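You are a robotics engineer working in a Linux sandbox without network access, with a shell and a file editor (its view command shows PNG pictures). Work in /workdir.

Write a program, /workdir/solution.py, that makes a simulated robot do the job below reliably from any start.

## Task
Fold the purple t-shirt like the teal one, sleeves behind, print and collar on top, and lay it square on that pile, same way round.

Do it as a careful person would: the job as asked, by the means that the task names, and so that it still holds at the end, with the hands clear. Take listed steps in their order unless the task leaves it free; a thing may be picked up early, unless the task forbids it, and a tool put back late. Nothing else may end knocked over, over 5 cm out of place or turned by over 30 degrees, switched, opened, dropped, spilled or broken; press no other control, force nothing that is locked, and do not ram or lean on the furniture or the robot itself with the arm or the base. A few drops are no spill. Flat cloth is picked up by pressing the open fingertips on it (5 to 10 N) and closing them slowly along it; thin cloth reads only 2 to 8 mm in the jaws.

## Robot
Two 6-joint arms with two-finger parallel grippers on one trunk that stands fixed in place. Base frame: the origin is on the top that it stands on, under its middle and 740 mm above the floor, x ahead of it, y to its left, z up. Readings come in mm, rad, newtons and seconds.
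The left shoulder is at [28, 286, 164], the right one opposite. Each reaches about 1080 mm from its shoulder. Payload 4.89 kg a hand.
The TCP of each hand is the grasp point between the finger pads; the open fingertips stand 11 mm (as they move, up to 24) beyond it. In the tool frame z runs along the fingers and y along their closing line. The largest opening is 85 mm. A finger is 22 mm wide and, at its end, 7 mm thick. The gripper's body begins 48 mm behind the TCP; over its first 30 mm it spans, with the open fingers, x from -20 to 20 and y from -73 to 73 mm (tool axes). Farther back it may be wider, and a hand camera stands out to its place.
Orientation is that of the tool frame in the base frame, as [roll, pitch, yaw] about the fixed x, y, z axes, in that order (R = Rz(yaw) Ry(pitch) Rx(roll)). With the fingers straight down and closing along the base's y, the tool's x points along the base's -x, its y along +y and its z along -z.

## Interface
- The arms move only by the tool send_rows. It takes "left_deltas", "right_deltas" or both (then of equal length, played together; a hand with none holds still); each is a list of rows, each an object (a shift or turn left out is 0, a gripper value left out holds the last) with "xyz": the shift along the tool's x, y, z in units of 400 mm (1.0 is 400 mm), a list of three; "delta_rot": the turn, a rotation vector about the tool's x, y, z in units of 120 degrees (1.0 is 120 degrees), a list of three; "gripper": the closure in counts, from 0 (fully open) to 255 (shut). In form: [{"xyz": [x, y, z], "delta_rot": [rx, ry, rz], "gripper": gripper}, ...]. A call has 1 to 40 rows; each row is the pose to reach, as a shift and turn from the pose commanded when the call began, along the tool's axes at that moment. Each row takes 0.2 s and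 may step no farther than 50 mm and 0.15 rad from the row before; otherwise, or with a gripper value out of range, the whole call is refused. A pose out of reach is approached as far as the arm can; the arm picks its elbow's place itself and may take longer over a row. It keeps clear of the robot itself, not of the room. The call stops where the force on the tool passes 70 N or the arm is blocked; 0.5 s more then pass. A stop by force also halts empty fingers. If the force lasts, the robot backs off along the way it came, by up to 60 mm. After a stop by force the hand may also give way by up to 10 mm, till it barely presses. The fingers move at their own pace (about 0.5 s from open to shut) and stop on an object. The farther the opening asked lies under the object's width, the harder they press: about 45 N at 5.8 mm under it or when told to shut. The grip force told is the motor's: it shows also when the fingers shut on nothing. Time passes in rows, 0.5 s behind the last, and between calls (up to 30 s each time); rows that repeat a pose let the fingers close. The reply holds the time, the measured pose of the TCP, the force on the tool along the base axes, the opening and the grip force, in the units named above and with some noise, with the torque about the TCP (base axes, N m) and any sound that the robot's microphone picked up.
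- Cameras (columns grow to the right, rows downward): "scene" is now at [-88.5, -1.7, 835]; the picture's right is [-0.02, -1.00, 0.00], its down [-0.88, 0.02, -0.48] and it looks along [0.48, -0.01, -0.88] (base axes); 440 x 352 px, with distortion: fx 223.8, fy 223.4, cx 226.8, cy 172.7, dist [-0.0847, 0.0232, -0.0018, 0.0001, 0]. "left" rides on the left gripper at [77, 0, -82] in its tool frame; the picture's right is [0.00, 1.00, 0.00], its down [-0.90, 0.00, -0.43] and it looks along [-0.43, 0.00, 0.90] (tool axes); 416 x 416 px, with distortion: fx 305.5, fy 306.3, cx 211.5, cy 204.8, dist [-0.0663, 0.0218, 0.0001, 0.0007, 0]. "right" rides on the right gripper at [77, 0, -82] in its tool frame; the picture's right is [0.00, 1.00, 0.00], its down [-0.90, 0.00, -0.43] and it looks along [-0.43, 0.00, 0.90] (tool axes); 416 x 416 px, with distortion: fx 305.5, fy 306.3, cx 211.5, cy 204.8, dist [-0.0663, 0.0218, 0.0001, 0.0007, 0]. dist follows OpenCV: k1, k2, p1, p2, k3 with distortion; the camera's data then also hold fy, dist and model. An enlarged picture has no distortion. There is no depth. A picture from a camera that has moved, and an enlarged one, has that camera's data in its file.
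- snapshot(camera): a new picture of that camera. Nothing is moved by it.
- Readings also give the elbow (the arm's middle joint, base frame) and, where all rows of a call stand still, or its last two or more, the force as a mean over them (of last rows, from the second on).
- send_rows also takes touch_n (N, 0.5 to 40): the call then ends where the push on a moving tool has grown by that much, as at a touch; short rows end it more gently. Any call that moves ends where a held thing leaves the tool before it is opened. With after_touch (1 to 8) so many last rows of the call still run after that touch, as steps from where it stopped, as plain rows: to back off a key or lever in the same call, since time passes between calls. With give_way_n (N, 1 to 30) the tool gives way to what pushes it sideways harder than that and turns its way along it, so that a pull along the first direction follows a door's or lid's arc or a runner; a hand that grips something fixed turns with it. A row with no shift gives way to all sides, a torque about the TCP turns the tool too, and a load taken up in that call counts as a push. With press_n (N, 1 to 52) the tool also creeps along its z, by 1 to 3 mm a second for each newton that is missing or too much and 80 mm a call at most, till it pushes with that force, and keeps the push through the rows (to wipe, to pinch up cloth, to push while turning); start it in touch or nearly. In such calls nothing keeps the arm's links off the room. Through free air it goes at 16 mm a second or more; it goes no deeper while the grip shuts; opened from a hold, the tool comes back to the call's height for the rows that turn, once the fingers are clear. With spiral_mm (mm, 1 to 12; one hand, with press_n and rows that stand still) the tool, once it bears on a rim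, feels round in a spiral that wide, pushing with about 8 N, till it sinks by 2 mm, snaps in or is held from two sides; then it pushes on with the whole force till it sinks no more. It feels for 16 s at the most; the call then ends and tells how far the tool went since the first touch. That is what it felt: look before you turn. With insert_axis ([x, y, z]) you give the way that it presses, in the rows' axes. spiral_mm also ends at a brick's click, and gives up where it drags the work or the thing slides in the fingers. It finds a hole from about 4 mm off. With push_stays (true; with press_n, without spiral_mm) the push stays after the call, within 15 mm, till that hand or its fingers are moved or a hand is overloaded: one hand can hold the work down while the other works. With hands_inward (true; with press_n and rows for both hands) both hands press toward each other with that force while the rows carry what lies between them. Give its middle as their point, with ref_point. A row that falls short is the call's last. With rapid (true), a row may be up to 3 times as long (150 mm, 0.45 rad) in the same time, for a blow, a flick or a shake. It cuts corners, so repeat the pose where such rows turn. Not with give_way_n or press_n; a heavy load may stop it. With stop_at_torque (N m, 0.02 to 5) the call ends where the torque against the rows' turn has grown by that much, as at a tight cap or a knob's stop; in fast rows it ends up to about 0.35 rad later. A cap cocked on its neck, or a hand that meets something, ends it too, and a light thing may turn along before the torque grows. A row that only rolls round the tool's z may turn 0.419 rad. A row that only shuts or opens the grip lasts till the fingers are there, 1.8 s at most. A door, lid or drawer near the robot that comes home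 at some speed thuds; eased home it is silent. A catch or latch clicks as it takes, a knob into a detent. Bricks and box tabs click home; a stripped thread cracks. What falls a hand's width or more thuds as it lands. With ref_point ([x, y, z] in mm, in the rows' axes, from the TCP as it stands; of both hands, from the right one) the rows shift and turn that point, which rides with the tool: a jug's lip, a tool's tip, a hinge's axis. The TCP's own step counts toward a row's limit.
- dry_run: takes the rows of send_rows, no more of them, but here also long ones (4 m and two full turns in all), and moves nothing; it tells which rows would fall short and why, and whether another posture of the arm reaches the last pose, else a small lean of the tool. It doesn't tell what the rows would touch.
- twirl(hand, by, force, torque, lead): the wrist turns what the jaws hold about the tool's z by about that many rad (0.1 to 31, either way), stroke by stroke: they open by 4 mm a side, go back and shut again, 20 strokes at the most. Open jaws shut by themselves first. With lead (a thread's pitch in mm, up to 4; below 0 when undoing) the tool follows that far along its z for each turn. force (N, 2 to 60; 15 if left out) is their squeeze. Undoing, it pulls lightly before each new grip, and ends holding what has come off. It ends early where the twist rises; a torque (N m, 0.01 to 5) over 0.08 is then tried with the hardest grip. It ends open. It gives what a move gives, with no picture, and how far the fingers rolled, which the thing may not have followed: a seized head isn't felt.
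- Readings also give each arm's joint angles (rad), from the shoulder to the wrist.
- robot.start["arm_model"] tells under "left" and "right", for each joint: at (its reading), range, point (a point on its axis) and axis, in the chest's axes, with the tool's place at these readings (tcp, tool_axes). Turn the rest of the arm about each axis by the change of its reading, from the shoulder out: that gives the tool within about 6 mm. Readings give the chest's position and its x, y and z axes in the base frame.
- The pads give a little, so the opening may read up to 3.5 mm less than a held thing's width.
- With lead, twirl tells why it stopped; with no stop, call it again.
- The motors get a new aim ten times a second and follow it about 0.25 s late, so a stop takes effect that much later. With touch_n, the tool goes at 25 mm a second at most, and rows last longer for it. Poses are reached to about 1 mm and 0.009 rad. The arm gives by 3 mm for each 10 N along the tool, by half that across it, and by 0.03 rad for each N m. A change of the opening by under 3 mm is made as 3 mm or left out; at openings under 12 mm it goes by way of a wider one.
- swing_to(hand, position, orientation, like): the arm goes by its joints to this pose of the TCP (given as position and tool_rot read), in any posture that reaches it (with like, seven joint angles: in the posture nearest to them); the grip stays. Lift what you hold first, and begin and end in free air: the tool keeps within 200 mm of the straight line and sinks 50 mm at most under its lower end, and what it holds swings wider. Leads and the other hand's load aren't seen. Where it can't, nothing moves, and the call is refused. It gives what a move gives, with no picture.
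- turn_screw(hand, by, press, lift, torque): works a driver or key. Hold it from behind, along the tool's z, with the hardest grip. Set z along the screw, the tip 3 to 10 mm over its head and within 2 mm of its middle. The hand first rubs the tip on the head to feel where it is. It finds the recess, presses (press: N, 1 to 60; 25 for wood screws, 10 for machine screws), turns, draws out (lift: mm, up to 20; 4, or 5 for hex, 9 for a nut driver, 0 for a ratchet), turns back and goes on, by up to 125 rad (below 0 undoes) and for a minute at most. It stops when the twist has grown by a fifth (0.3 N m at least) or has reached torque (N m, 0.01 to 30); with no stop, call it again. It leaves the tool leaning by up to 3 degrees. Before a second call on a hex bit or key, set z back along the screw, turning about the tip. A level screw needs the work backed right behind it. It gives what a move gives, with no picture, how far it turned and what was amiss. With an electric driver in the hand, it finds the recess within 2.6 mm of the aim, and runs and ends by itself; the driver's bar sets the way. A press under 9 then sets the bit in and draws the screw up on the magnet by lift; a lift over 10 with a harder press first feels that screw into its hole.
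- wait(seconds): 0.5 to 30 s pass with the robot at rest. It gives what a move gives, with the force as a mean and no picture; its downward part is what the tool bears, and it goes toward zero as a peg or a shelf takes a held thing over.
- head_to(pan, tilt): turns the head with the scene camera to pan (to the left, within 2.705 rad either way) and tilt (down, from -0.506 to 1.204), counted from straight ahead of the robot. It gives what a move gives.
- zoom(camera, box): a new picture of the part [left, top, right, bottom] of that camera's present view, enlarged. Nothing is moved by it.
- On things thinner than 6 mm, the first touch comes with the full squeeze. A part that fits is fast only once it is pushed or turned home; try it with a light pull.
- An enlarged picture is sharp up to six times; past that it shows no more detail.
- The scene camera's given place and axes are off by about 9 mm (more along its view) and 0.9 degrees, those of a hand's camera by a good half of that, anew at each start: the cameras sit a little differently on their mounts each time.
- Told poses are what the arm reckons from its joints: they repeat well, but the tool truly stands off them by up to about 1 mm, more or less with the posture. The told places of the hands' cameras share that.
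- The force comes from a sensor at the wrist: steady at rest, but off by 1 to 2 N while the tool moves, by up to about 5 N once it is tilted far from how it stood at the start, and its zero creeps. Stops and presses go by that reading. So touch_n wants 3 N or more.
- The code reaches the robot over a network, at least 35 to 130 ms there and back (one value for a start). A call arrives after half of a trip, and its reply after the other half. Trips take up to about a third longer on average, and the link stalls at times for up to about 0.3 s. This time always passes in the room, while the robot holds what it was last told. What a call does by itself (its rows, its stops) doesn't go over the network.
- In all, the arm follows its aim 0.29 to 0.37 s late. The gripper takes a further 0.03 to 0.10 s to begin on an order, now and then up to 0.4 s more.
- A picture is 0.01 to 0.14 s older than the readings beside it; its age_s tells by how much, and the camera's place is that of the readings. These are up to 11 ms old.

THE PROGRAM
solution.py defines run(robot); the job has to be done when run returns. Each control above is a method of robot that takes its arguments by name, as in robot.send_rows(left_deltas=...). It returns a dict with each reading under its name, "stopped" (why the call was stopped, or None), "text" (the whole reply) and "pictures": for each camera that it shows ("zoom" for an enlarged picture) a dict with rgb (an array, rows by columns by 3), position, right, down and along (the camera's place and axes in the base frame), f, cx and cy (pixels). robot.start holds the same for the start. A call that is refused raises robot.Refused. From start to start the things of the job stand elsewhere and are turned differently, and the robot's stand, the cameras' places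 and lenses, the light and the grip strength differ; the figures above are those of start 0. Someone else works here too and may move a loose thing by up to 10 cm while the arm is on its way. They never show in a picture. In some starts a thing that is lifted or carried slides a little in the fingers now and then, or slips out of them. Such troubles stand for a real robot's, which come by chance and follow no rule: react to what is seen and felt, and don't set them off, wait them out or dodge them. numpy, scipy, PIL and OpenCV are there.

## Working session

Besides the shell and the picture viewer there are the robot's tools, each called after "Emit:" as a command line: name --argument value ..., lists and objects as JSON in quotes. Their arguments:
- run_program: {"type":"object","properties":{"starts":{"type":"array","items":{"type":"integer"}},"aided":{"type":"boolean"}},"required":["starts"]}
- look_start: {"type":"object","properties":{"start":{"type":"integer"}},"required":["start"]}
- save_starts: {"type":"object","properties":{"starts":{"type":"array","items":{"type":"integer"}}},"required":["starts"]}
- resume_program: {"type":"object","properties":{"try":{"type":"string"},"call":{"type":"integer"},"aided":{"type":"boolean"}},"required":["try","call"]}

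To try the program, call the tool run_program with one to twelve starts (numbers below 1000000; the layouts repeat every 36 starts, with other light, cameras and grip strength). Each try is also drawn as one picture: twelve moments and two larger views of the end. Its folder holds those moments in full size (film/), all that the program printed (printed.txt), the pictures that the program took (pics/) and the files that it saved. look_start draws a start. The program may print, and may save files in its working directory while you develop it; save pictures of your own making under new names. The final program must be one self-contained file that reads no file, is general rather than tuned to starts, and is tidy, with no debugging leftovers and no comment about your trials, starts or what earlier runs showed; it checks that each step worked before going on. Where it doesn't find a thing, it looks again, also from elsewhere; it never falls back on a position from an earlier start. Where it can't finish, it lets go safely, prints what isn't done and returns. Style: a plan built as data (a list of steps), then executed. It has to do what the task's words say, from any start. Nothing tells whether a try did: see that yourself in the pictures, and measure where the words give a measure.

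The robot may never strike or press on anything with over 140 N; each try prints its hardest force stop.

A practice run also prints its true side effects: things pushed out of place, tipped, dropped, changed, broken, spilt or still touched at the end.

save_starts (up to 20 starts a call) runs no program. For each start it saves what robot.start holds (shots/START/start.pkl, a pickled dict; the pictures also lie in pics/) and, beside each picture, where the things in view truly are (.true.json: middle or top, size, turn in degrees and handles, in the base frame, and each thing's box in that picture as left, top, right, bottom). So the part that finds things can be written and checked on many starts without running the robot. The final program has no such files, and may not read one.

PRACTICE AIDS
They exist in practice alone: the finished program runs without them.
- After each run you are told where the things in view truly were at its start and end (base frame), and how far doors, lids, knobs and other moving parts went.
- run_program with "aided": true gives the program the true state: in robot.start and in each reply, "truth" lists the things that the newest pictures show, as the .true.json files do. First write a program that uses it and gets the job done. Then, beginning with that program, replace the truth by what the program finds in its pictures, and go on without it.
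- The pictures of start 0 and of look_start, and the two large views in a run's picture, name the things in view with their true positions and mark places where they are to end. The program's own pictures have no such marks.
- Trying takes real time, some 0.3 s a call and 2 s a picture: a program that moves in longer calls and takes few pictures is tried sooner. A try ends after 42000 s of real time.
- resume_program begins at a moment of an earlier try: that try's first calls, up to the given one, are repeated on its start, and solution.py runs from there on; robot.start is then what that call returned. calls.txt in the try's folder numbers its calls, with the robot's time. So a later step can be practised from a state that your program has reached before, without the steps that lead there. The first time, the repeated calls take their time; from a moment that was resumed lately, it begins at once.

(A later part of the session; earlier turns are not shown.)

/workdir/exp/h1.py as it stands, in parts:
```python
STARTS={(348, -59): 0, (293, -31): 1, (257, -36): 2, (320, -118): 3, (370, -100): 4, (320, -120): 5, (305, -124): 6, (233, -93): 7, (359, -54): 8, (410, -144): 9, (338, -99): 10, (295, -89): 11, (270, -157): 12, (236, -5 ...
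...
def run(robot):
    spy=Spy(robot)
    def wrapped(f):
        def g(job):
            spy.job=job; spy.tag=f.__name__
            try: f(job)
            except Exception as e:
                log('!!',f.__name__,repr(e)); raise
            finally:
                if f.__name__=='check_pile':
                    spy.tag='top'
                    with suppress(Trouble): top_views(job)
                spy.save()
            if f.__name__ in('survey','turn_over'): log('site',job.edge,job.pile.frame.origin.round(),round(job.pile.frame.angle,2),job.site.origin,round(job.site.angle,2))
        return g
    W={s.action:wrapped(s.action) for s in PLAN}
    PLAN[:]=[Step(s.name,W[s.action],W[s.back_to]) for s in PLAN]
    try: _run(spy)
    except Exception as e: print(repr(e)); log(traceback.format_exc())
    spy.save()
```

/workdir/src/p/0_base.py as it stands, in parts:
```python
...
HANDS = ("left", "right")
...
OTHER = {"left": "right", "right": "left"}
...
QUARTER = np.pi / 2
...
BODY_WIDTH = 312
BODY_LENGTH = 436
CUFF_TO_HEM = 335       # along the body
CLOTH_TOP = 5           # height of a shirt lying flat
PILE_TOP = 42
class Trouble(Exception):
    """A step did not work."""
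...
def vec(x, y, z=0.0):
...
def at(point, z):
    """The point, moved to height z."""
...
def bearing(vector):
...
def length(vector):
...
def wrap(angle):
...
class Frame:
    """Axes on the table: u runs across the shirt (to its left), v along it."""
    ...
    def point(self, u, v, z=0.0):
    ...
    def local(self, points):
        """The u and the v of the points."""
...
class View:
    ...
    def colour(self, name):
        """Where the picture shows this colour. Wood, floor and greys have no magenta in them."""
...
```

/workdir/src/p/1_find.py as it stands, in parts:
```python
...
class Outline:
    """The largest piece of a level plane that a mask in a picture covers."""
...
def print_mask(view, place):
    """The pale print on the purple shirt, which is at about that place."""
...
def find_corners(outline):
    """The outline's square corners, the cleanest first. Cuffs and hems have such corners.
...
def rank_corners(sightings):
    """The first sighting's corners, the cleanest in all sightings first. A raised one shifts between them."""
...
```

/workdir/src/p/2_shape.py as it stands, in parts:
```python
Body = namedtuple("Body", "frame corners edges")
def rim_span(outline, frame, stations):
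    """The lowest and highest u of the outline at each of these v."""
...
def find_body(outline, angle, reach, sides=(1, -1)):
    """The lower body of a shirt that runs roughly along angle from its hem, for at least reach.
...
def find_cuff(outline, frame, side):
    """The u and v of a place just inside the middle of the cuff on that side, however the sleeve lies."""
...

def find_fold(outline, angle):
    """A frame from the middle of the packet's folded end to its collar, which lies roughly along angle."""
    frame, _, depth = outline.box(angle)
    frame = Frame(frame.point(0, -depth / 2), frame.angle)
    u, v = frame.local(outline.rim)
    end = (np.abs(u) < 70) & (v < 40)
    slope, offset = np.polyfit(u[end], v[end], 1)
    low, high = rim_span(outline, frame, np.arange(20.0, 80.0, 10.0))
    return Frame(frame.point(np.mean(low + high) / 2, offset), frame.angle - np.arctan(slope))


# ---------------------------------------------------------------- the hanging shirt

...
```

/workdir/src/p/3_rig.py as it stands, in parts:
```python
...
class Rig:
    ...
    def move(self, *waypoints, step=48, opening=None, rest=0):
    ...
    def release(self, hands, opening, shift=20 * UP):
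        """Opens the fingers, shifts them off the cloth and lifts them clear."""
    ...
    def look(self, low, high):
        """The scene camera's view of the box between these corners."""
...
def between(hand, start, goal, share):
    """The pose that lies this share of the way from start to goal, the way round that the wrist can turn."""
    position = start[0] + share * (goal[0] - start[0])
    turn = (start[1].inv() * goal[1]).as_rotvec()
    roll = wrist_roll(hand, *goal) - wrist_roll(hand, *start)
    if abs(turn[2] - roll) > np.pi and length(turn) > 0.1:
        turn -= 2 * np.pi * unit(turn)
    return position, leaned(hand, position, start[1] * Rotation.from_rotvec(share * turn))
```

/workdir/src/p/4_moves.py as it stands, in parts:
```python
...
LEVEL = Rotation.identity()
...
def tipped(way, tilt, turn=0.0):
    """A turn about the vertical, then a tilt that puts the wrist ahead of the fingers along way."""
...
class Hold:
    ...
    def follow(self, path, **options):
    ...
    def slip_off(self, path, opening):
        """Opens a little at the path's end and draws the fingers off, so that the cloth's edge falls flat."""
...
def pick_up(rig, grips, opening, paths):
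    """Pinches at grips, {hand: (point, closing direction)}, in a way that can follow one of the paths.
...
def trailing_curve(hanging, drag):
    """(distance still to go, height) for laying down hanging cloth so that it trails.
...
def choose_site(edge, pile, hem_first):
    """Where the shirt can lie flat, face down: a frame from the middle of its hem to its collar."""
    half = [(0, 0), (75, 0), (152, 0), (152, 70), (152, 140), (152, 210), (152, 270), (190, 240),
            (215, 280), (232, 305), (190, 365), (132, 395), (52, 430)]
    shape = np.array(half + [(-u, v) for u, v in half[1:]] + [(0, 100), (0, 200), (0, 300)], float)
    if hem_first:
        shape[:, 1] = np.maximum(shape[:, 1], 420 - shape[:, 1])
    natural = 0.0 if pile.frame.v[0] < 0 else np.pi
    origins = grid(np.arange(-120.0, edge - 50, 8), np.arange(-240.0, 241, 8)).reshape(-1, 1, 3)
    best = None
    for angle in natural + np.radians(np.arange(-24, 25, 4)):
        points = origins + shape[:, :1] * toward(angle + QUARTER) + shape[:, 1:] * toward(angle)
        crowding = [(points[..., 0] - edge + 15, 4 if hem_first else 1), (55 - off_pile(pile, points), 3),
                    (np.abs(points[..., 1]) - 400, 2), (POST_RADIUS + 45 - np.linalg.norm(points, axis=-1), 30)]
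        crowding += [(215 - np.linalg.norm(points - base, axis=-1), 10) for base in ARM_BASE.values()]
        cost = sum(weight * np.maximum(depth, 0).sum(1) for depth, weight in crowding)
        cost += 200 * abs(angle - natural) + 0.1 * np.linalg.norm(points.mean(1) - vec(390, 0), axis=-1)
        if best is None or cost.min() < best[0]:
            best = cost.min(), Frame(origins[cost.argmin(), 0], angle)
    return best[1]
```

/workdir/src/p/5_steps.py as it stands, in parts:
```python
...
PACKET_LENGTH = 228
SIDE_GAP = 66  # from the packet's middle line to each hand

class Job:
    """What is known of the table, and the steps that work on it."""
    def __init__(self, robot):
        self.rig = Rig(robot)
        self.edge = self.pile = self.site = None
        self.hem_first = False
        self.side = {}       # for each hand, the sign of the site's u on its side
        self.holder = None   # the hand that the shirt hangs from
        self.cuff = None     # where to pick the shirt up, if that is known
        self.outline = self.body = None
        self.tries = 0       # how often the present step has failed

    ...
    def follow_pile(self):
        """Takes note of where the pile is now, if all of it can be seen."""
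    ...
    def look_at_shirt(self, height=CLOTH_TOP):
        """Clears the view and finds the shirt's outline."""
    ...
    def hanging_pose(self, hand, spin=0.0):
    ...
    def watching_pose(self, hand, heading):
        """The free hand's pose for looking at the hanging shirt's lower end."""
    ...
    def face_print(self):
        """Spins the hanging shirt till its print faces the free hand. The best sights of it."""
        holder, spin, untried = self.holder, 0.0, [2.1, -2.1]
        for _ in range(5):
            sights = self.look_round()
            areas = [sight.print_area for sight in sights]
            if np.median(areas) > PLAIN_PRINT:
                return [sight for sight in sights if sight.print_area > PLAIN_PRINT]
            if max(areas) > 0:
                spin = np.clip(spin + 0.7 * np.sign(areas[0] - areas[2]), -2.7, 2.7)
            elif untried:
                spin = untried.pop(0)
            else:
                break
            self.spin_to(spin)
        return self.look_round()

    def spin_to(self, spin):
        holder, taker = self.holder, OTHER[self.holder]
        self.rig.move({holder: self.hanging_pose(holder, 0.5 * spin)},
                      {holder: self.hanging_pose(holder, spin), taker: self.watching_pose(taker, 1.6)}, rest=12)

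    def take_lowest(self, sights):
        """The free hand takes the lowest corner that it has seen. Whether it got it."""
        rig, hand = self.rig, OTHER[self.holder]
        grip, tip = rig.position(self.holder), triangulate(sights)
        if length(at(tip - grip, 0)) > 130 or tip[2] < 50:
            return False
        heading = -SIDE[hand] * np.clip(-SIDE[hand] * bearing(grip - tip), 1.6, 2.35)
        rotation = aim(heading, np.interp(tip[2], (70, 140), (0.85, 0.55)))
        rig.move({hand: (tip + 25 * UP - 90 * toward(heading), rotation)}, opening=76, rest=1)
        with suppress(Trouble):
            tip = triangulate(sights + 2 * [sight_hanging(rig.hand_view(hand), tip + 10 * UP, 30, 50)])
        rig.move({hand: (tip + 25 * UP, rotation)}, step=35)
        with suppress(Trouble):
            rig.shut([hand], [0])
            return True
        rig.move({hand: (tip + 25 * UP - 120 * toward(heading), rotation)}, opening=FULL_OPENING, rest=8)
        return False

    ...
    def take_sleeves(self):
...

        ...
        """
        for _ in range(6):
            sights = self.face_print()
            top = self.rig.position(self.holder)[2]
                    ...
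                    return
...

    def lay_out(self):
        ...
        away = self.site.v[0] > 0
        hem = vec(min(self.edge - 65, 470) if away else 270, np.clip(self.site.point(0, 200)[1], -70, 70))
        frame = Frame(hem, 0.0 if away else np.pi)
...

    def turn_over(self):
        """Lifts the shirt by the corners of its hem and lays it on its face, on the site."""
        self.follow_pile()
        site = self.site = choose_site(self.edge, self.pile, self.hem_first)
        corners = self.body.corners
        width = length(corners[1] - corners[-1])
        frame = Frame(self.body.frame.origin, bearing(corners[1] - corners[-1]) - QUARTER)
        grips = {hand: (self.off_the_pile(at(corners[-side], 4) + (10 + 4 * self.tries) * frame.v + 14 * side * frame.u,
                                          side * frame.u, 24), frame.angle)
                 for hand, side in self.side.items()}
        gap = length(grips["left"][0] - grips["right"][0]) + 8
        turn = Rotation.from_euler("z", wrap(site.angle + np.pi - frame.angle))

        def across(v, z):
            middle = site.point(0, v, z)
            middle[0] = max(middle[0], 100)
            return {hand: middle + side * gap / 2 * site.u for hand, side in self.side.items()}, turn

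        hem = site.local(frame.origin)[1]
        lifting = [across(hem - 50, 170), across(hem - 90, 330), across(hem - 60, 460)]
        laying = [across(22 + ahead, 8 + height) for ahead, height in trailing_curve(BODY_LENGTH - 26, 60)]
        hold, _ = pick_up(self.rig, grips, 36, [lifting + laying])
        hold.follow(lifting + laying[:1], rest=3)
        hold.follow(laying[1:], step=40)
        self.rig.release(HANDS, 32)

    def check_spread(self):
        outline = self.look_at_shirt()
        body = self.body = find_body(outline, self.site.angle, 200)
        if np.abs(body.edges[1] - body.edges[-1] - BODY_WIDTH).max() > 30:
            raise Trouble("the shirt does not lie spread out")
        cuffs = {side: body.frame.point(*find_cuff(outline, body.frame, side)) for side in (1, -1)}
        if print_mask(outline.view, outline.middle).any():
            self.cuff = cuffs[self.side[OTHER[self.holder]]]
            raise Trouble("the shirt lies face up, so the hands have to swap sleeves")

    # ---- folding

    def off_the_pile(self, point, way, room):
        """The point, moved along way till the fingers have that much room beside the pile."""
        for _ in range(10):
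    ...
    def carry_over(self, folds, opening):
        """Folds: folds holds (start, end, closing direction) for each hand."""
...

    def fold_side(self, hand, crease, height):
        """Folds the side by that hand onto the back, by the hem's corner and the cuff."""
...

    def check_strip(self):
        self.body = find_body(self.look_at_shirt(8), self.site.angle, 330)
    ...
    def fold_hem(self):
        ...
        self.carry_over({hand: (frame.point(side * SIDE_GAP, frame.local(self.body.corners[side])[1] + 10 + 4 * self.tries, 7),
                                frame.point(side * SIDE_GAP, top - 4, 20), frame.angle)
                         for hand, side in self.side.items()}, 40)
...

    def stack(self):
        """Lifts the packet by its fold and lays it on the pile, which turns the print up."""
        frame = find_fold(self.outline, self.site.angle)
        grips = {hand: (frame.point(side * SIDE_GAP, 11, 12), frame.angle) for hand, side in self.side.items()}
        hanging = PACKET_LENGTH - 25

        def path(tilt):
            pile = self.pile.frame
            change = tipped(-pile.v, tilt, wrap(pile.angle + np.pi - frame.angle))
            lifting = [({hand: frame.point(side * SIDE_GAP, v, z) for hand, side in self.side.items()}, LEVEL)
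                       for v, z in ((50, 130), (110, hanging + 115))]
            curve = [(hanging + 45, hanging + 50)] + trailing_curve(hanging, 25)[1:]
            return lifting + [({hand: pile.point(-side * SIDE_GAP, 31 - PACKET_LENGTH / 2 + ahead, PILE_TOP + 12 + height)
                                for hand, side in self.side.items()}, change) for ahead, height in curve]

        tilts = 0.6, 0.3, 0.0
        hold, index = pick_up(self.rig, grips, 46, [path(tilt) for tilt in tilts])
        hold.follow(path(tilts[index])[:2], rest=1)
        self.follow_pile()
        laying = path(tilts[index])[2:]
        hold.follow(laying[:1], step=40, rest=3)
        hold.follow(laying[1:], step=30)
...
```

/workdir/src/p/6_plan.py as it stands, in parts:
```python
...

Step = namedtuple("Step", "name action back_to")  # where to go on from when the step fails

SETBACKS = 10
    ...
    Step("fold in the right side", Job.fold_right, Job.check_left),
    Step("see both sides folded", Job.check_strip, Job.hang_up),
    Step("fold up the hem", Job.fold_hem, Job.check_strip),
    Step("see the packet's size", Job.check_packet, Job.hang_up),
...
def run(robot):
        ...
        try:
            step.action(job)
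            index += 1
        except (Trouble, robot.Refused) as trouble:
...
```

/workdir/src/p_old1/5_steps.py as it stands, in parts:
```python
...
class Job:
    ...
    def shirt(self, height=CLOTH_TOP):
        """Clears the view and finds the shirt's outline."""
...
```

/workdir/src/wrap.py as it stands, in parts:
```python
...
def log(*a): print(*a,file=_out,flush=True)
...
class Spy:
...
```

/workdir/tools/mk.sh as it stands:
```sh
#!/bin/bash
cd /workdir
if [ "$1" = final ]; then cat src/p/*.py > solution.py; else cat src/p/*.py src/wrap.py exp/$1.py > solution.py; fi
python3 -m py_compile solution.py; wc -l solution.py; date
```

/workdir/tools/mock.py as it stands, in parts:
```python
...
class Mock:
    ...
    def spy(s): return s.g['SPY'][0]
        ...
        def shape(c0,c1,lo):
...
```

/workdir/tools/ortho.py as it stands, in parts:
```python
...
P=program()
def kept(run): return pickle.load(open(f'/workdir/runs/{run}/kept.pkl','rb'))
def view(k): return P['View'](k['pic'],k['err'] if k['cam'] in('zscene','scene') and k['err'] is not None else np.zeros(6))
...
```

```bash
cd /workdir && sed -i 's/abs(turn\[2\] - roll) > np.pi/abs(turn[2] + roll) > np.pi/' src/p/3_rig.py && cat > tools/cuffs.py <<'E'
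import sys; sys.path.insert(0,'/workdir/tools')
from ortho import *
globals().update({k:v for k,v in P.items() if not k.startswith('__')})
import glob,os
for d in sorted(glob.glob(f'/workdir/runs/{sys.argv[1]}_start*/kept.pkl')):
    d=os.path.dirname(d); K=kept(os.path.basename(d)); H=[k for k in K if k['tag']=='hang_up']
    Hs=[k for k in H if k['cam']=='zscene'][1:2]+[k for k in H if k['cam'] in HANDS][:2]
    if len(Hs)<3: continue
    S=[]
    for k in Hs:
        V=view(k); S.append(find_corners(Outline(V,V.colour('purple'),3,'p')))
    R=rank_corners(S); c=R[0]; t=Hs[0]['truth']; ce=np.array(t['centre']); n=np.array(t['neck'])-ce
    th=np.arctan2(n[1],n[0])-np.arctan2(-55,25); T=Rotation.from_euler('z',th)
    print(os.path.basename(d)[9:],T.inv().apply(at(c.point+38*c.edge+6*c.inward-ce,0))[:2].round(),round(wrap(bearing(c.inward)-th),2),round(c.score),round(R[1].score),end=' | ')
E
python3 tools/cuffs.py '01[45]'
```

```text
0 [ 25. 105.] -1.33 -20 -7 | 1 [ 23. 107.] -1.34 -25 -11 | 11 [ 21. 107.] -1.31 -19 -14 | 12 [ 20. 105.] -1.35 -20 -9 | 15 [ 22. 106.] -1.33 -24 -12 | 2 [ 21. 108.] -1.33 -27 -16 | 20 [ 23. 109.] -1.34 -22 -8 | 22 [ 23. 107.] -1.33 -22 -14 | 29 [ 18. 108.] -1.34 -20 -8 | 3 [ 20. 106.] -1.32 -20 -10 | 5 [ 21. 105.] -1.33 -23 -9 | 9 [ 23. 107.] -1.31 -20 -11 | 0 [ 22. 106.] -1.33 -20 -10 | 1 [ 20. 110.] -1.36 -25 -13 | 14 [ 29. 107.] -1.33 -18 -7 | 18 [  6. 105.] -1.33 -21 -10 | 20 [ 25. 108.] -1.32 -23 -9 | 21 [ 11. 101.] -1.31 -18 -8 | 26 [ 19. 109.] -1.34 -25 -12 | 3 [ 24. 105.] -1.32 -22 -8 | 30 [ 19. 104.] -1.29 -22 -10 | 5 [ 24. 102.] -1.3 -24 -10 | 6 [ 24. 107.] -1.31 -21 -13 | 9 [ 20. 107.] -1.31 -22 -9 | 
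```

```bash
cd /workdir && for n in 11 15 22; do grep -E "turn3|collar|side3|hem v|left3|right3|^[0-9]" runs/014_start$n/log.txt | grep -v dry | cut -c1-140; echo; done; python3 - <<'E'
import sys; sys.path.insert(0,'/workdir/tools')
from ortho import *
globals().update({k:v for k,v in P.items() if not k.startswith('__')})
for n in (11,15,22):
    K=kept(f'014_start{n}')
    for t,i in (('turn3',-1),('left3',1),('right3',1),('stack',1)):
        L=[k for k in K if k['tag']==t and k['cam']=='zscene']
        if L:
            V=view(L[i]); o=Outline(V,V.colour('purple'),6,'p'); print(n,t,'x',o.rim[:,0].min(),o.rim[:,0].max(),'y',o.rim[:,1].min(),o.rim[:,1].max())
E
```

```text
550.0 [265. 299.   0.] [100. -56.   0.] 0.0 [ 7.0000e-03  2.0000e-03  1.0000e-03  4.0120e+00  6.2100e-01 -2.5714e+01]
turn3 send_rows 11  t 52.2 real 487  l[560, 170, 379] w49.6 r[560, -170, 377] w50.4
turn3 send_rows 9  t 55.0 real 493  l[447, 75, 28] w35.7 r[450, -197, 25] w36.3
turn3 send_rows 6 P t 62.3 real 582  l[448, 75, 26] w3.6 r[451, -197, 26] w2.7
turn3 send_rows 18  t 66.6 real 630  l[566, 83, 466] w3.6 r[564, -196, 466] w2.3
turn3 send_rows 15  t 70.3 real 669  l[201, 82, 199] w3.6 r[202, -196, 199] w2.3
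collar at 421.5
turn3 send_rows 11  t 73.3 real 701  l[465, 83, 40] w3.1 r[465, -197, 40] w2.3
turn3 send_rows 4  t 75.4 real 719  l[491, 83, 125] w24.4 r[491, -197, 125] w23.5
left3 send_rows 7  t 77.5 real 720  l[560, 170, 380] w24.4 r[560, -170, 381] w23.5
side3 186.0 171.0
hem v 412.0
left3 send_rows 11  t 82.2 real 732  l[341, 133, 29] w32.3 r[469, 100, 32] w31.5
left3 send_rows 6 P t 89.4 real 841  l[342, 133, 29] w3.1 r[466, 100, 27] w0.0
  File "solution.py", line 892, in left3
    def left3(s): s.side3('left',True)
  File "solution.py", line 891, in side3

400.0 [209. 233.   0.] [ 84. -56.   0.] -0.20943951023931956 [ 1.3000e-02 -8.0000e-03  5.0000e-03  3.4680e+00  4.5360e+00 -1.0864e+01]
turn3 send_rows 11  t 48.6 real 407  l[559, 170, 380] w50.6 r[560, -168, 379] w49.9
turn3 send_rows 10  t 52.8 real 422  l[335, 67, 29] w36.5 r[327, -205, 28] w35.8
turn3 send_rows 6 P t 60.3 real 525  l[335, 66, 26] w6.1 r[327, -205, 27] w2.9
turn3 send_rows 17  t 64.4 real 571  l[421, 50, 466] w2.9 r[419, -230, 467] w2.9
turn3 send_rows 13  t 67.7 real 605  l[84, 50, 211] w2.9 r[86, -225, 212] w2.9
collar at 431.5
turn3 send_rows 11  t 71.8 real 655  l[329, 51, 40] w2.9 r[330, -230, 38] w2.9
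turn3 send_rows 4  t 73.7 real 669  l[356, 51, 125] w24.0 r[357, -230, 123] w24.0
left3 send_rows 8  t 76.0 real 671  l[559, 170, 381] w24.0 r[561, -170, 379] w24.0
side3 197.5 155.5
hem v 415.0
left3 send_rows 12  t 84.6 real 692  l[201, 94, 30] w32.0 r[332, 51, 29] w32.0
left3 send_rows 6 P t 87.5 real 734  l[203, 93, 29] w3.8 r[332, 52, 28] w2.9
left3 send_rows 8  t 90.0 real 774  l[202, -112, 41] w3.8 r[328, -60, 40] w2.6
left3 send_rows 4  t 91.6 real 792  l[202, -138, 125] w24.0 r[328, -86, 124] w23.7
right3 send_rows 12  t 94.7 real 798  l[561, 170, 380] w24.0 r[559, -170, 378] w23.7
side3 199.0 146.0
hem v 403.0
right3 send_rows 13  t 121.5 real 866  l[329, -222, 32] w32.0 r[216, -283, 28] w31.7
right3 send_rows 6 P t 124.4 real 896  l[325, -223, 28] w2.6 r[216, -283, 28] w2.6
right3 send_rows 8  t 126.8 real 921  l[327, -121, 39] w2.6 r[217, -66, 68] w2.6
  File "solution.py", line 893, in right3
    def right3(s): s.side3('right',False)
  File "solution.py", line 891, in side3

594.0 [282. 258.   0.] [156. -56.   0.] 0.0 [-5.0000e-03  1.0000e-03 -1.6000e-02 -1.1789e+01 -5.2890e+00 -4.3260e+00]
turn3 send_rows 11  t 45.5 real 372  l[560, 170, 380] w50.4 r[561, -170, 380] w50.0
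turn3 send_rows 9  t 48.3 real 377  l[474, 54, 28] w36.4 r[452, -216, 28] w36.0
turn3 send_rows 6 P t 51.2 real 411  l[474, 53, 26] w2.0 r[452, -215, 26] w2.8
turn3 send_rows 18  t 55.5 real 461  l[564, 83, 466] w2.0 r[563, -196, 467] w2.8
turn3 send_rows 15  t 59.1 real 498  l[203, 82, 198] w2.0 r[201, -197, 196] w2.8
collar at 432.0
turn3 send_rows 12  t 62.3 real 538  l[477, 83, 41] w2.0 r[476, -194, 42] w2.8
turn3 send_rows 4  t 64.0 real 553  l[504, 83, 126] w23.9 r[503, -194, 126] w23.9
left3 send_rows 7  t 66.1 real 554  l[560, 170, 380] w23.9 r[560, -168, 381] w23.9
side3 195.0 163.5
hem v 412.0
left3 send_rows 10  t 70.7 real 568  l[346, 135, 38] w33.6 r[470, 95, 32] w32.1
left3 send_rows 6 P t 75.1 real 630  l[344, 134, 37] w2.0 r[470, 95, 28] w2.4
left3 send_rows 8  t 77.4 real 661  l[345, -70, 41] w2.0 r[468, -18, 39] w2.4
left3 send_rows 4  t 78.9 real 675  l[345, -96, 126] w23.9 r[468, -45, 123] w24.4
right3 send_rows 10  t 81.5 real 678  l[562, 170, 377] w23.9 r[560, -169, 380] w24.4
side3 195.0 136.5
hem v 404.5
right3 send_rows 12  t 86.6 real 691  l[472, -178, 30] w32.1 r[350, -225, 28] w32.3
right3 send_rows 6 P t 89.4 real 727  l[470, -178, 28] w3.6 r[350, -225, 26] w2.4
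right3 send_rows 8  t 91.6 real 758  l[466, -67, 39] w3.6 r[351, -14, 50] w2.4
right3 send_rows 4  t 93.1 real 775  l[466, -41, 122] w24.4 r[350, 12, 135] w24.4

11 turn3 x 246.0 505.5 y -267.5 95.5
11 left3 x 271.5 505.5 y -234.5 146.5
15 turn3 x 108.0 369.0 y -303.5 53.5
15 left3 x 136.5 369.0 y -299.0 109.0
15 right3 x 139.5 372.0 y -299.0 -6.5
22 turn3 x 246.0 514.5 y -239.0 95.5
22 left3 x 280.5 514.5 y -248.0 157.0
22 right3 x 280.5 516.0 y -249.5 56.5
22 stack x 283.5 516.0 y -140.0 53.5
```

```bash
cd /workdir && python3 - <<'E'
def sub(f,a,b,n=1):
    p='src/p/'+f; s=open(p).read(); assert s.count(a)>=1,(f,a[:60]); open(p,'w').write(s.replace(a,b) if n==0 else s.replace(a,b,n))
def cut(f,a,b,new):
    p='src/p/'+f; s=open(p).read(); i=s.index(a); j=s.index(b,i) if b else len(s); open(p,'w').write(s[:i]+new+s[j:])
sub('0_base.py','CLOTH_TOP = 5 ','HEM_CREASE = 208        # from the hem to where it is folded up\nCLOTH_TOP = 5 ')
cut('2_shape.py','def find_fold(','# ---------------------------------------------------------------- the hanging','''def fold_line(outline, angle):
    """A frame on the folded end of a shirt whose collar lies roughly along angle from there."""
    frame = Frame(outline.middle, angle)
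    u, v = frame.local(outline.rim)
    end = (np.abs(u) < 65) & (v < 0)
    if end.sum() < 20:
        raise Trouble("the shirt has no folded end")
    slope, offset = np.polyfit(u[end], v[end], 1)
    return Frame(frame.point(0, offset), angle - np.arctan(slope))


def find_halved_body(outline, angle, sides=(1, -1)):
    """As find_body, for a shirt whose hem is folded up. The frame starts where the hem lay before."""
    frame = fold_line(outline, angle)
    edges = dict(zip((-1, 1), rim_span(outline, frame, (14, 18, 22))))
    middle = np.mean([edges[side] - side * BODY_WIDTH / 2 for side in sides])
    return Body(Frame(frame.point(middle, -HEM_CREASE), frame.angle), None,
                {side: edges[side] - middle for side in edges})


def find_packet(outline, angle):
    """A frame along the packet's middle line from its folded end, and the slope of that end in it."""
    end = fold_line(outline, angle)
    stations = np.arange(25.0, 180.0, 10.0)
    slope, offset = np.polyfit(stations, np.mean(rim_span(outline, end, stations), axis=0), 1)
    return Frame(end.point(offset, 0), end.angle + np.arctan(slope)), slope


''')
# ---- spin
sub('5_steps.py','0.0, [2.1, -2.1]','0.0, [-3.0, -1.5, 1.5]')
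sub('5_steps.py','for _ in range(5):\n            sights','for _ in range(6):\n            sights')
sub('5_steps.py','-2.7, 2.7)','-3.1, 2.7)')
cut('5_steps.py','    def spin_to(','    def take_lowest','')
sub('5_steps.py','            self.spin_to(spin)\n','''            self.rig.move({holder: self.hanging_pose(holder, spin), OTHER[holder]: self.watching_pose(OTHER[holder], 1.6)}, rest=12)
''')
sub('5_steps.py','-70, 70))','-120, 120))')
sub('5_steps.py','        self.outline = self.body = None\n','        self.outline = self.body = self.hold = None\n        self.face_up = False\n')
cut('5_steps.py','    def turn_over(','    # ---- folding','''    def turn_over(self):
        """Lifts the shirt by the corners of its hem and lays it on its face, on the site.

        Where the table is too shallow for all of it, the hem is not let go but folded up at once.
        """
        self.follow_pile()
        site = self.site = choose_site(self.edge, self.pile, self.hem_first)
        corners = self.body.corners
        frame = Frame(self.body.frame.origin, bearing(corners[1] - corners[-1]) - QUARTER)
        grips = {hand: (self.off_the_pile(at(corners[-side], 4) + (10 + 4 * self.tries) * frame.v + 14 * side * frame.u,
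                                          side * frame.u, 24), frame.angle)
                 for hand, side in self.side.items()}
        gap = length(grips["left"][0] - grips["right"][0]) + 8
        turn = Rotation.from_euler("z", wrap(site.angle + np.pi - frame.angle))

        def across(v, z, tilt=0.0):
            middle = site.point(0, v, z)
            middle[0] = max(middle[0], 85)
            return {hand: middle + side * gap / 2 * site.u for hand, side in self.side.items()}, tipped(site.v, tilt) * turn

        def folding(collar):
            crease, end = collar - PACKET_LENGTH, collar - 46
            curve = [(crease, 185), (crease + 70, 150), (crease + 130, 90), (end - 10, 40), (end, 14)]
            return [across(v, z, 0.1 * k) for k, (v, z) in enumerate(curve, 1)]

        hem = site.local(frame.origin)[1]
        lifting = [across(hem - 50, 170), across(hem - 90, 330), across(hem - 60, 460)]
        if self.hem_first:
            back = np.clip(site.point(0, HEM_CREASE)[0] - 85, 0, 90)
            curve = [(480, 445), (400, 410), (310, 350), (240, 280), (HEM_CREASE - back + 20, 215),
                     (HEM_CREASE - back, 8 + np.sqrt(190 ** 2 - back ** 2))]
        else:
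            curve = [(22 + ahead, 8 + height) for ahead, height in trailing_curve(BODY_LENGTH - 26, 60)]
        laying = [across(v, z) for v, z in curve]
        hold, _ = pick_up(self.rig, grips, 36, [lifting + laying + self.hem_first * folding(BODY_LENGTH)])
        hold.follow(lifting + laying[:1], rest=3)
        hold.follow(laying[1:], step=40)
        self.face_up = False
        if self.hem_first:
            view = self.rig.look(site.point(0, 200) - vec(0, 270), site.point(0, 490) + vec(0, 270))
            upper = Outline(view, view.colour("purple"), CLOTH_TOP, "purple shirt")
            self.face_up = print_mask(view, upper.middle).any()
            u, v = site.local(upper.rim)
            path = folding(v[np.abs(u) < 75].max(initial=BODY_LENGTH - 60))
            hold.follow(path, step=40)
            hold.slip_off(path, 24)
        else:
            self.rig.release(HANDS, 32)

    def look_at_body(self, sides=(1, -1)):
        outline = self.look_at_shirt()
        if self.hem_first:
            self.body = find_halved_body(outline, self.site.angle, sides)
        else:
            self.body = find_body(outline, self.site.angle, 200, sides)
        return outline, self.body

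    def check_spread(self):
        outline, body = self.look_at_body()
        if np.abs(body.edges[1] - body.edges[-1] - BODY_WIDTH).max() > 30:
            raise Trouble("the shirt does not lie spread out")
        cuffs = {side: body.frame.point(*find_cuff(outline, body.frame, side)) for side in (1, -1)}
        if self.face_up or print_mask(outline.view, outline.middle).any():
            self.cuff = cuffs[self.side[OTHER[self.holder]]]
            raise Trouble("the shirt lies face up, so the hands have to swap sleeves")

''')
cut('5_steps.py','    def fold_side(','    def check_strip','''    def fold_side(self, hand, height):
        """Folds the side by that hand onto the back, by the cuff and the hem's corner."""
        side, frame = self.side[hand], self.body.frame
        self.follow_pile()

        def mirrored(u, v, crease, shift, z):
            start = self.off_the_pile(frame.point(u - 5 * side * self.tries, v, 4), -side * frame.u, 45)
            return start, frame.point(2 * side * crease - frame.local(start)[0], v + shift, z), frame.angle + QUARTER

        u, v = find_cuff(self.outline, frame, side)
        sleeve = mirrored(u, v, 91 + 0.22 * (side * u - 193), -8, height)
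        if not self.hem_first:
            corner = mirrored(side * (BODY_WIDTH / 2 - 13), frame.local(self.body.corners[side])[1] + 15, 90, 0, 10)
        elif TWO_HANDS:
            us, vs = frame.local(self.outline.rim)
            sleeve = mirrored(u, min(v, 280), 91 + 0.22 * (side * u - 193), -8, height)
            corner = mirrored(side * 140, vs[np.abs(side * us - 135) < 6].max() - 17, 90, -3, 16)
        else:
            with suppress(OutOfReach):
                return self.carry_over({hand: sleeve}, 32)
            return self.carry_over({OTHER[hand]: sleeve}, 32)
        near, far = sorted((corner, sleeve), key=lambda fold: fold[0][0])
        self.carry_over({hand: near, OTHER[hand]: far}, 32)

    def fold_left(self):
        self.fold_side("left", 14 + 4 * self.hem_first)

    def check_left(self):
        side = self.side["left"]
        outline, body = self.look_at_body((-side,))
        if (side * body.edges[side]).min() < 62 or (side * body.frame.local(outline.rim)[0]).max() > 122:
            raise Trouble("the left side is not folded in")

    def fold_right(self):
        self.fold_side("right", 22 + 6 * self.hem_first)

''')
sub('5_steps.py','top - 4, 20)','top - 22, 20)')
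cut('5_steps.py','    def stack(','        tilts = 0.6','''    def stack(self):
        """Lifts the packet by its fold and lays it on the pile, which turns the print up."""
        frame, slope = find_packet(self.outline, self.site.angle)
        skew = {hand: side * SIDE_GAP * slope for hand, side in self.side.items()}
        grips = {hand: (frame.point(side * SIDE_GAP, 11 + skew[hand], 12), frame.angle) for hand, side in self.side.items()}
        hanging = PACKET_LENGTH - 25

        def path(tilt):
            pile = self.pile.frame
            change = tipped(-pile.v, tilt, wrap(pile.angle + np.pi - frame.angle))
            lifting = [({hand: frame.point(side * SIDE_GAP, v, z - skew[hand]) for hand, side in self.side.items()}, LEVEL)
                       for v, z in ((50, 130), (110, hanging + 115))]
            laying = []
            for ahead, height in [(hanging + 45, hanging + 50)] + trailing_curve(hanging, 25)[1:]:
                up = min(height / hanging, 1)
                laying.append(({hand: pile.point(-side * SIDE_GAP, 25 - PACKET_LENGTH / 2 + ahead + (1 - up) * skew[hand],
                                                 PILE_TOP + 12 + height - up * skew[hand])
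                                for hand, side in self.side.items()}, change))
            return lifting + laying

''')
sub('5_steps.py','SIDE_GAP = 66','TWO_HANDS = False\nSIDE_GAP = 66')
# ---- plan
sub('6_plan.py','''Step = namedtuple("Step", "name action back_to")  # where to go on from when the step fails
''','''# When a step fails, the plan goes on from back_to. Some steps are left out if the hem is folded first.
Step = namedtuple("Step", "name action back_to hem_last", defaults=[False])
''')
sub('6_plan.py','Job.check_strip, Job.hang_up),','Job.check_strip, Job.hang_up, hem_last=True),')
sub('6_plan.py','Job.fold_hem, Job.check_strip),','Job.fold_hem, Job.check_strip, hem_last=True),')
sub('6_plan.py','''            step.action(job)
''','''            if not (step.hem_last and job.hem_first):
                step.action(job)
''')
# ---- site
sub('4_moves.py','np.maximum(shape[:, 1], 420 - shape[:, 1])','np.maximum(shape[:, 1], 2 * HEM_CREASE - shape[:, 1])')
sub('4_moves.py','np.arange(-24, 25, 4)','np.arange(-24, 25, 4) / (3 if hem_first else 1)')
sub('4_moves.py','(215 - np.linalg.norm(points - base, axis=-1), 10)','((175 if hem_first else 215) - np.linalg.norm(points - base, axis=-1), 10)')
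E
sed -i 's/PLAN\[:\]=\[Step(s.name,W\[s.action\],W\[s.back_to\]) for s in PLAN\]/PLAN[:]=[s._replace(action=W[s.action],back_to=W[s.back_to]) for s in PLAN]/' exp/h1.py
cat tools/sites.py | head -30; python3 tools/sites.py 475
```

```text
import sys; sys.path.insert(0,'/workdir/tools')
from ortho import *
globals().update({k:v for k,v in P.items() if not k.startswith('__')})
PILES={0:(256,260,77),1:(305,244,109),2:(125,217,106),3:(292,219,121),4:(259,283,76),5:(287,246,102),6:(216,180,69),7:(222,130,80),8:(283,285,70),9:(240,256,79),10:(286,277,112),11:(265,300,70),12:(207,218,71),13:(205,220,93),14:(314,315,70),15:(200,218,85),16:(303,352,116),17:(319,313,105),18:(269,-278,-121),19:(294,344,73),20:(421,305,89),21:(250,-232,-107),22:(285,262,77),23:(273,276,104),24:(307,328,100),25:(299,276,82),26:(297,379,60),27:(326,311,113),28:(250,330,70),29:(241,245,91),30:(208,208,61),31:(302,304,106),32:(40,216,93),33:(324,418,88),34:(318,381,82),35:(230,201,74)}
EDGE=[550,562,448,486,634,546,484,460,630,564,610,570,444,462,620,390,508,512,648,504,600,646,605,586,546,600,494,564,484,405,505,540,350,490,564,510]
HALF=[(152,0),(152,240),(183,235),(230,302),(132,395),(52,430)]
if __name__=='__main__':
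  I=[]
  for n in range(36):
    x,y,a=PILES[n]; pile=Pile(Frame(vec(x,y),np.radians(a+90)),180,220); hf=EDGE[n]<int(sys.argv[1])
    S=choose_site(EDGE[n],pile,hf); im=np.full((200,280,3),40,np.uint8); px=lambda p:(int(140-p[1]/4),int(175-p[0]/4))
    cv2.rectangle(im,px((EDGE[n],560)),px((-100,-560)),(70,100,140),-1)
    for b,r in ((vec(0,0),55),(ARM_BASE['left'],76),(ARM_BASE['right'],76)): cv2.circle(im,px(b),r//4,(200,200,200),-1)
    cv2.fillPoly(im,[np.array([px(pile.frame.point(u,v)) for u,v in((-94,-114),(94,-114),(94,114),(-94,114))])],(140,140,40))
    pts=[S.point(u,max(v,208) if hf else v) for u,v in HALF+[(-u,v) for u,v in HALF[::-1]]]
    cv2.polylines(im,[np.array([px(p) for p in pts])],True,(255,120,200),2)
    cv2.putText(im,f'{n} {S.origin[0]:.0f},{S.origin[1]:.0f} {np.degrees(S.angle):.0f} gap {off_pile(pile,np.array(pts)).min():.0f}',(2,12),0,0.42,(0,255,255),1); I.append(im)
  cv2.imwrite('/workdir/view/a.png',np.vstack([np.hstack(I[i:i+6]) for i in range(0,36,6)]))
```

View /workdir/view/a.png

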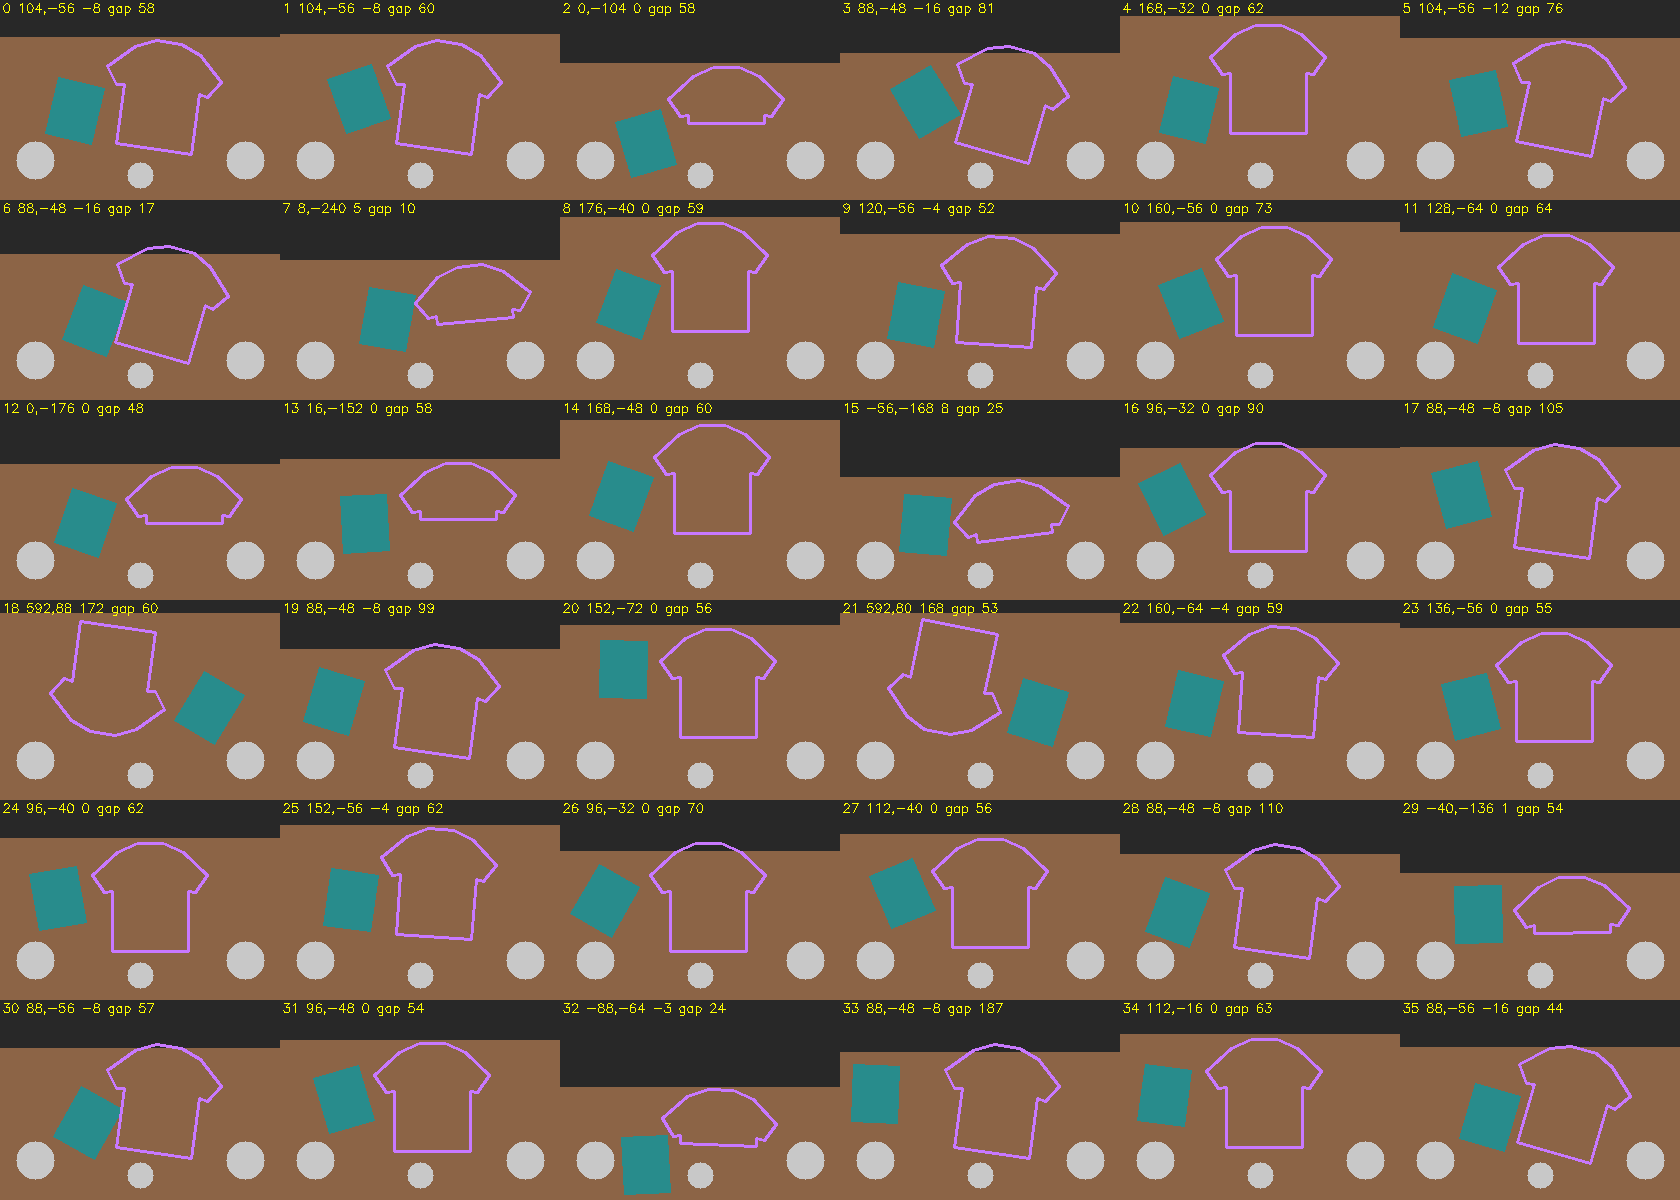

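```bash
cd /workdir && python3 - <<'E'
s=open('exp/h1.py').read()
s=s.replace("    spy=Spy(robot)\n","    spy=Spy(robot)\n    global TWO_HANDS\n    n=STARTS.get((int(spy.shirt['centre'][0]),int(spy.shirt['centre'][1]))) if spy.shirt else None\n    TWO_HANDS=n in (2,13,29); log('layout',n)\n")
open('exp/h2.py','w').write(s)
E
tools/mk.sh h2 && for n in 0 2 7 12 13 15 18 21 29 32 20 6; do (mkdir -p /tmp/mk$n; sed "s#/tmp/mk#/tmp/mk$n#g" tools/mock.py > /tmp/mk$n/mock.py; python3 /tmp/mk$n/mock.py $n 2>&1 | cut -c1-220; echo "dry fails $(grep -c dry /tmp/mk$n/log.txt)") > /tmp/mock_$n.txt & done; wait; for n in 0 2 7 12 13 15 18 21 29 32 20 6; do cat /tmp/mock_$n.txt; done; nproc
```

```text
1276 solution.py
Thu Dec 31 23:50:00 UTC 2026
TypeError("can't multiply sequence by non-int of type 'numpy.bool'")
0 t 44
dry fails 0
TypeError("can't multiply sequence by non-int of type 'numpy.bool'")
2 t 43
dry fails 0
TypeError("can't multiply sequence by non-int of type 'numpy.bool'")
7 t 46
dry fails 0
TypeError("can't multiply sequence by non-int of type 'numpy.bool'")
12 t 43
dry fails 0
TypeError("can't multiply sequence by non-int of type 'numpy.bool'")
13 t 43
dry fails 0
TypeError("can't multiply sequence by non-int of type 'numpy.bool'")
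15 t 43
dry fails 0
TypeError("can't multiply sequence by non-int of type 'numpy.bool'")
18 t 47
dry fails 0
TypeError("can't multiply sequence by non-int of type 'numpy.bool'")
21 t 47
dry fails 0
TypeError("can't multiply sequence by non-int of type 'numpy.bool'")
29 t 43
dry fails 0
TypeError("can't multiply sequence by non-int of type 'numpy.bool'")
32 t 43
dry fails 0
TypeError("can't multiply sequence by non-int of type 'numpy.bool'")
20 t 43
dry fails 0
TypeError("can't multiply sequence by non-int of type 'numpy.bool'")
6 t 43
dry fails 0
2
```

```bash
cd /workdir && sed -i 's/lifting + laying + self.hem_first \* folding(BODY_LENGTH)/lifting + laying + (folding(BODY_LENGTH) if self.hem_first else [])/' src/p/5_steps.py && cat > tools/mockall.sh <<'E'
#!/bin/bash
cd /workdir
one(){ n=$1; mkdir -p /tmp/mk$n; sed "s#/tmp/mk#/tmp/mk$n#g" tools/mock.py > /tmp/mk$n/mock.py; (python3 /tmp/mk$n/mock.py $n 2>&1 | cut -c1-200 | tr '\n' ' '; echo "dry $(grep -c dry /tmp/mk$n/log.txt)") > /tmp/mock_$n.txt; }
export -f one
echo "$@" | tr ' ' '\n' | xargs -P 2 -I{} bash -c 'one {}'
for n in "$@"; do cat /tmp/mock_$n.txt; done
E
chmod +x tools/mockall.sh; tools/mk.sh h2 && tools/mockall.sh 0 2 7 12 13 15 18 21 29 32 20 6
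```

```text
1276 solution.py
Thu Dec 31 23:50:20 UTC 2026
The purple t-shirt lies folded on the pile. 0 t 129 dry 4
The purple t-shirt lies folded on the pile. 2 t 114 dry 0
The purple t-shirt lies folded on the pile. 7 t 117 dry 0
The purple t-shirt lies folded on the pile. 12 t 114 dry 0
The purple t-shirt lies folded on the pile. 13 t 114 dry 0
The purple t-shirt lies folded on the pile. 15 t 114 dry 0
The purple t-shirt lies folded on the pile. 18 t 144 dry 0
The purple t-shirt lies folded on the pile. 21 t 132 dry 0
The purple t-shirt lies folded on the pile. 29 t 115 dry 0
The purple t-shirt lies folded on the pile. 32 t 116 dry 0
The purple t-shirt lies folded on the pile. 20 t 127 dry 6
The purple t-shirt lies folded on the pile. 6 t 130 dry 30
```

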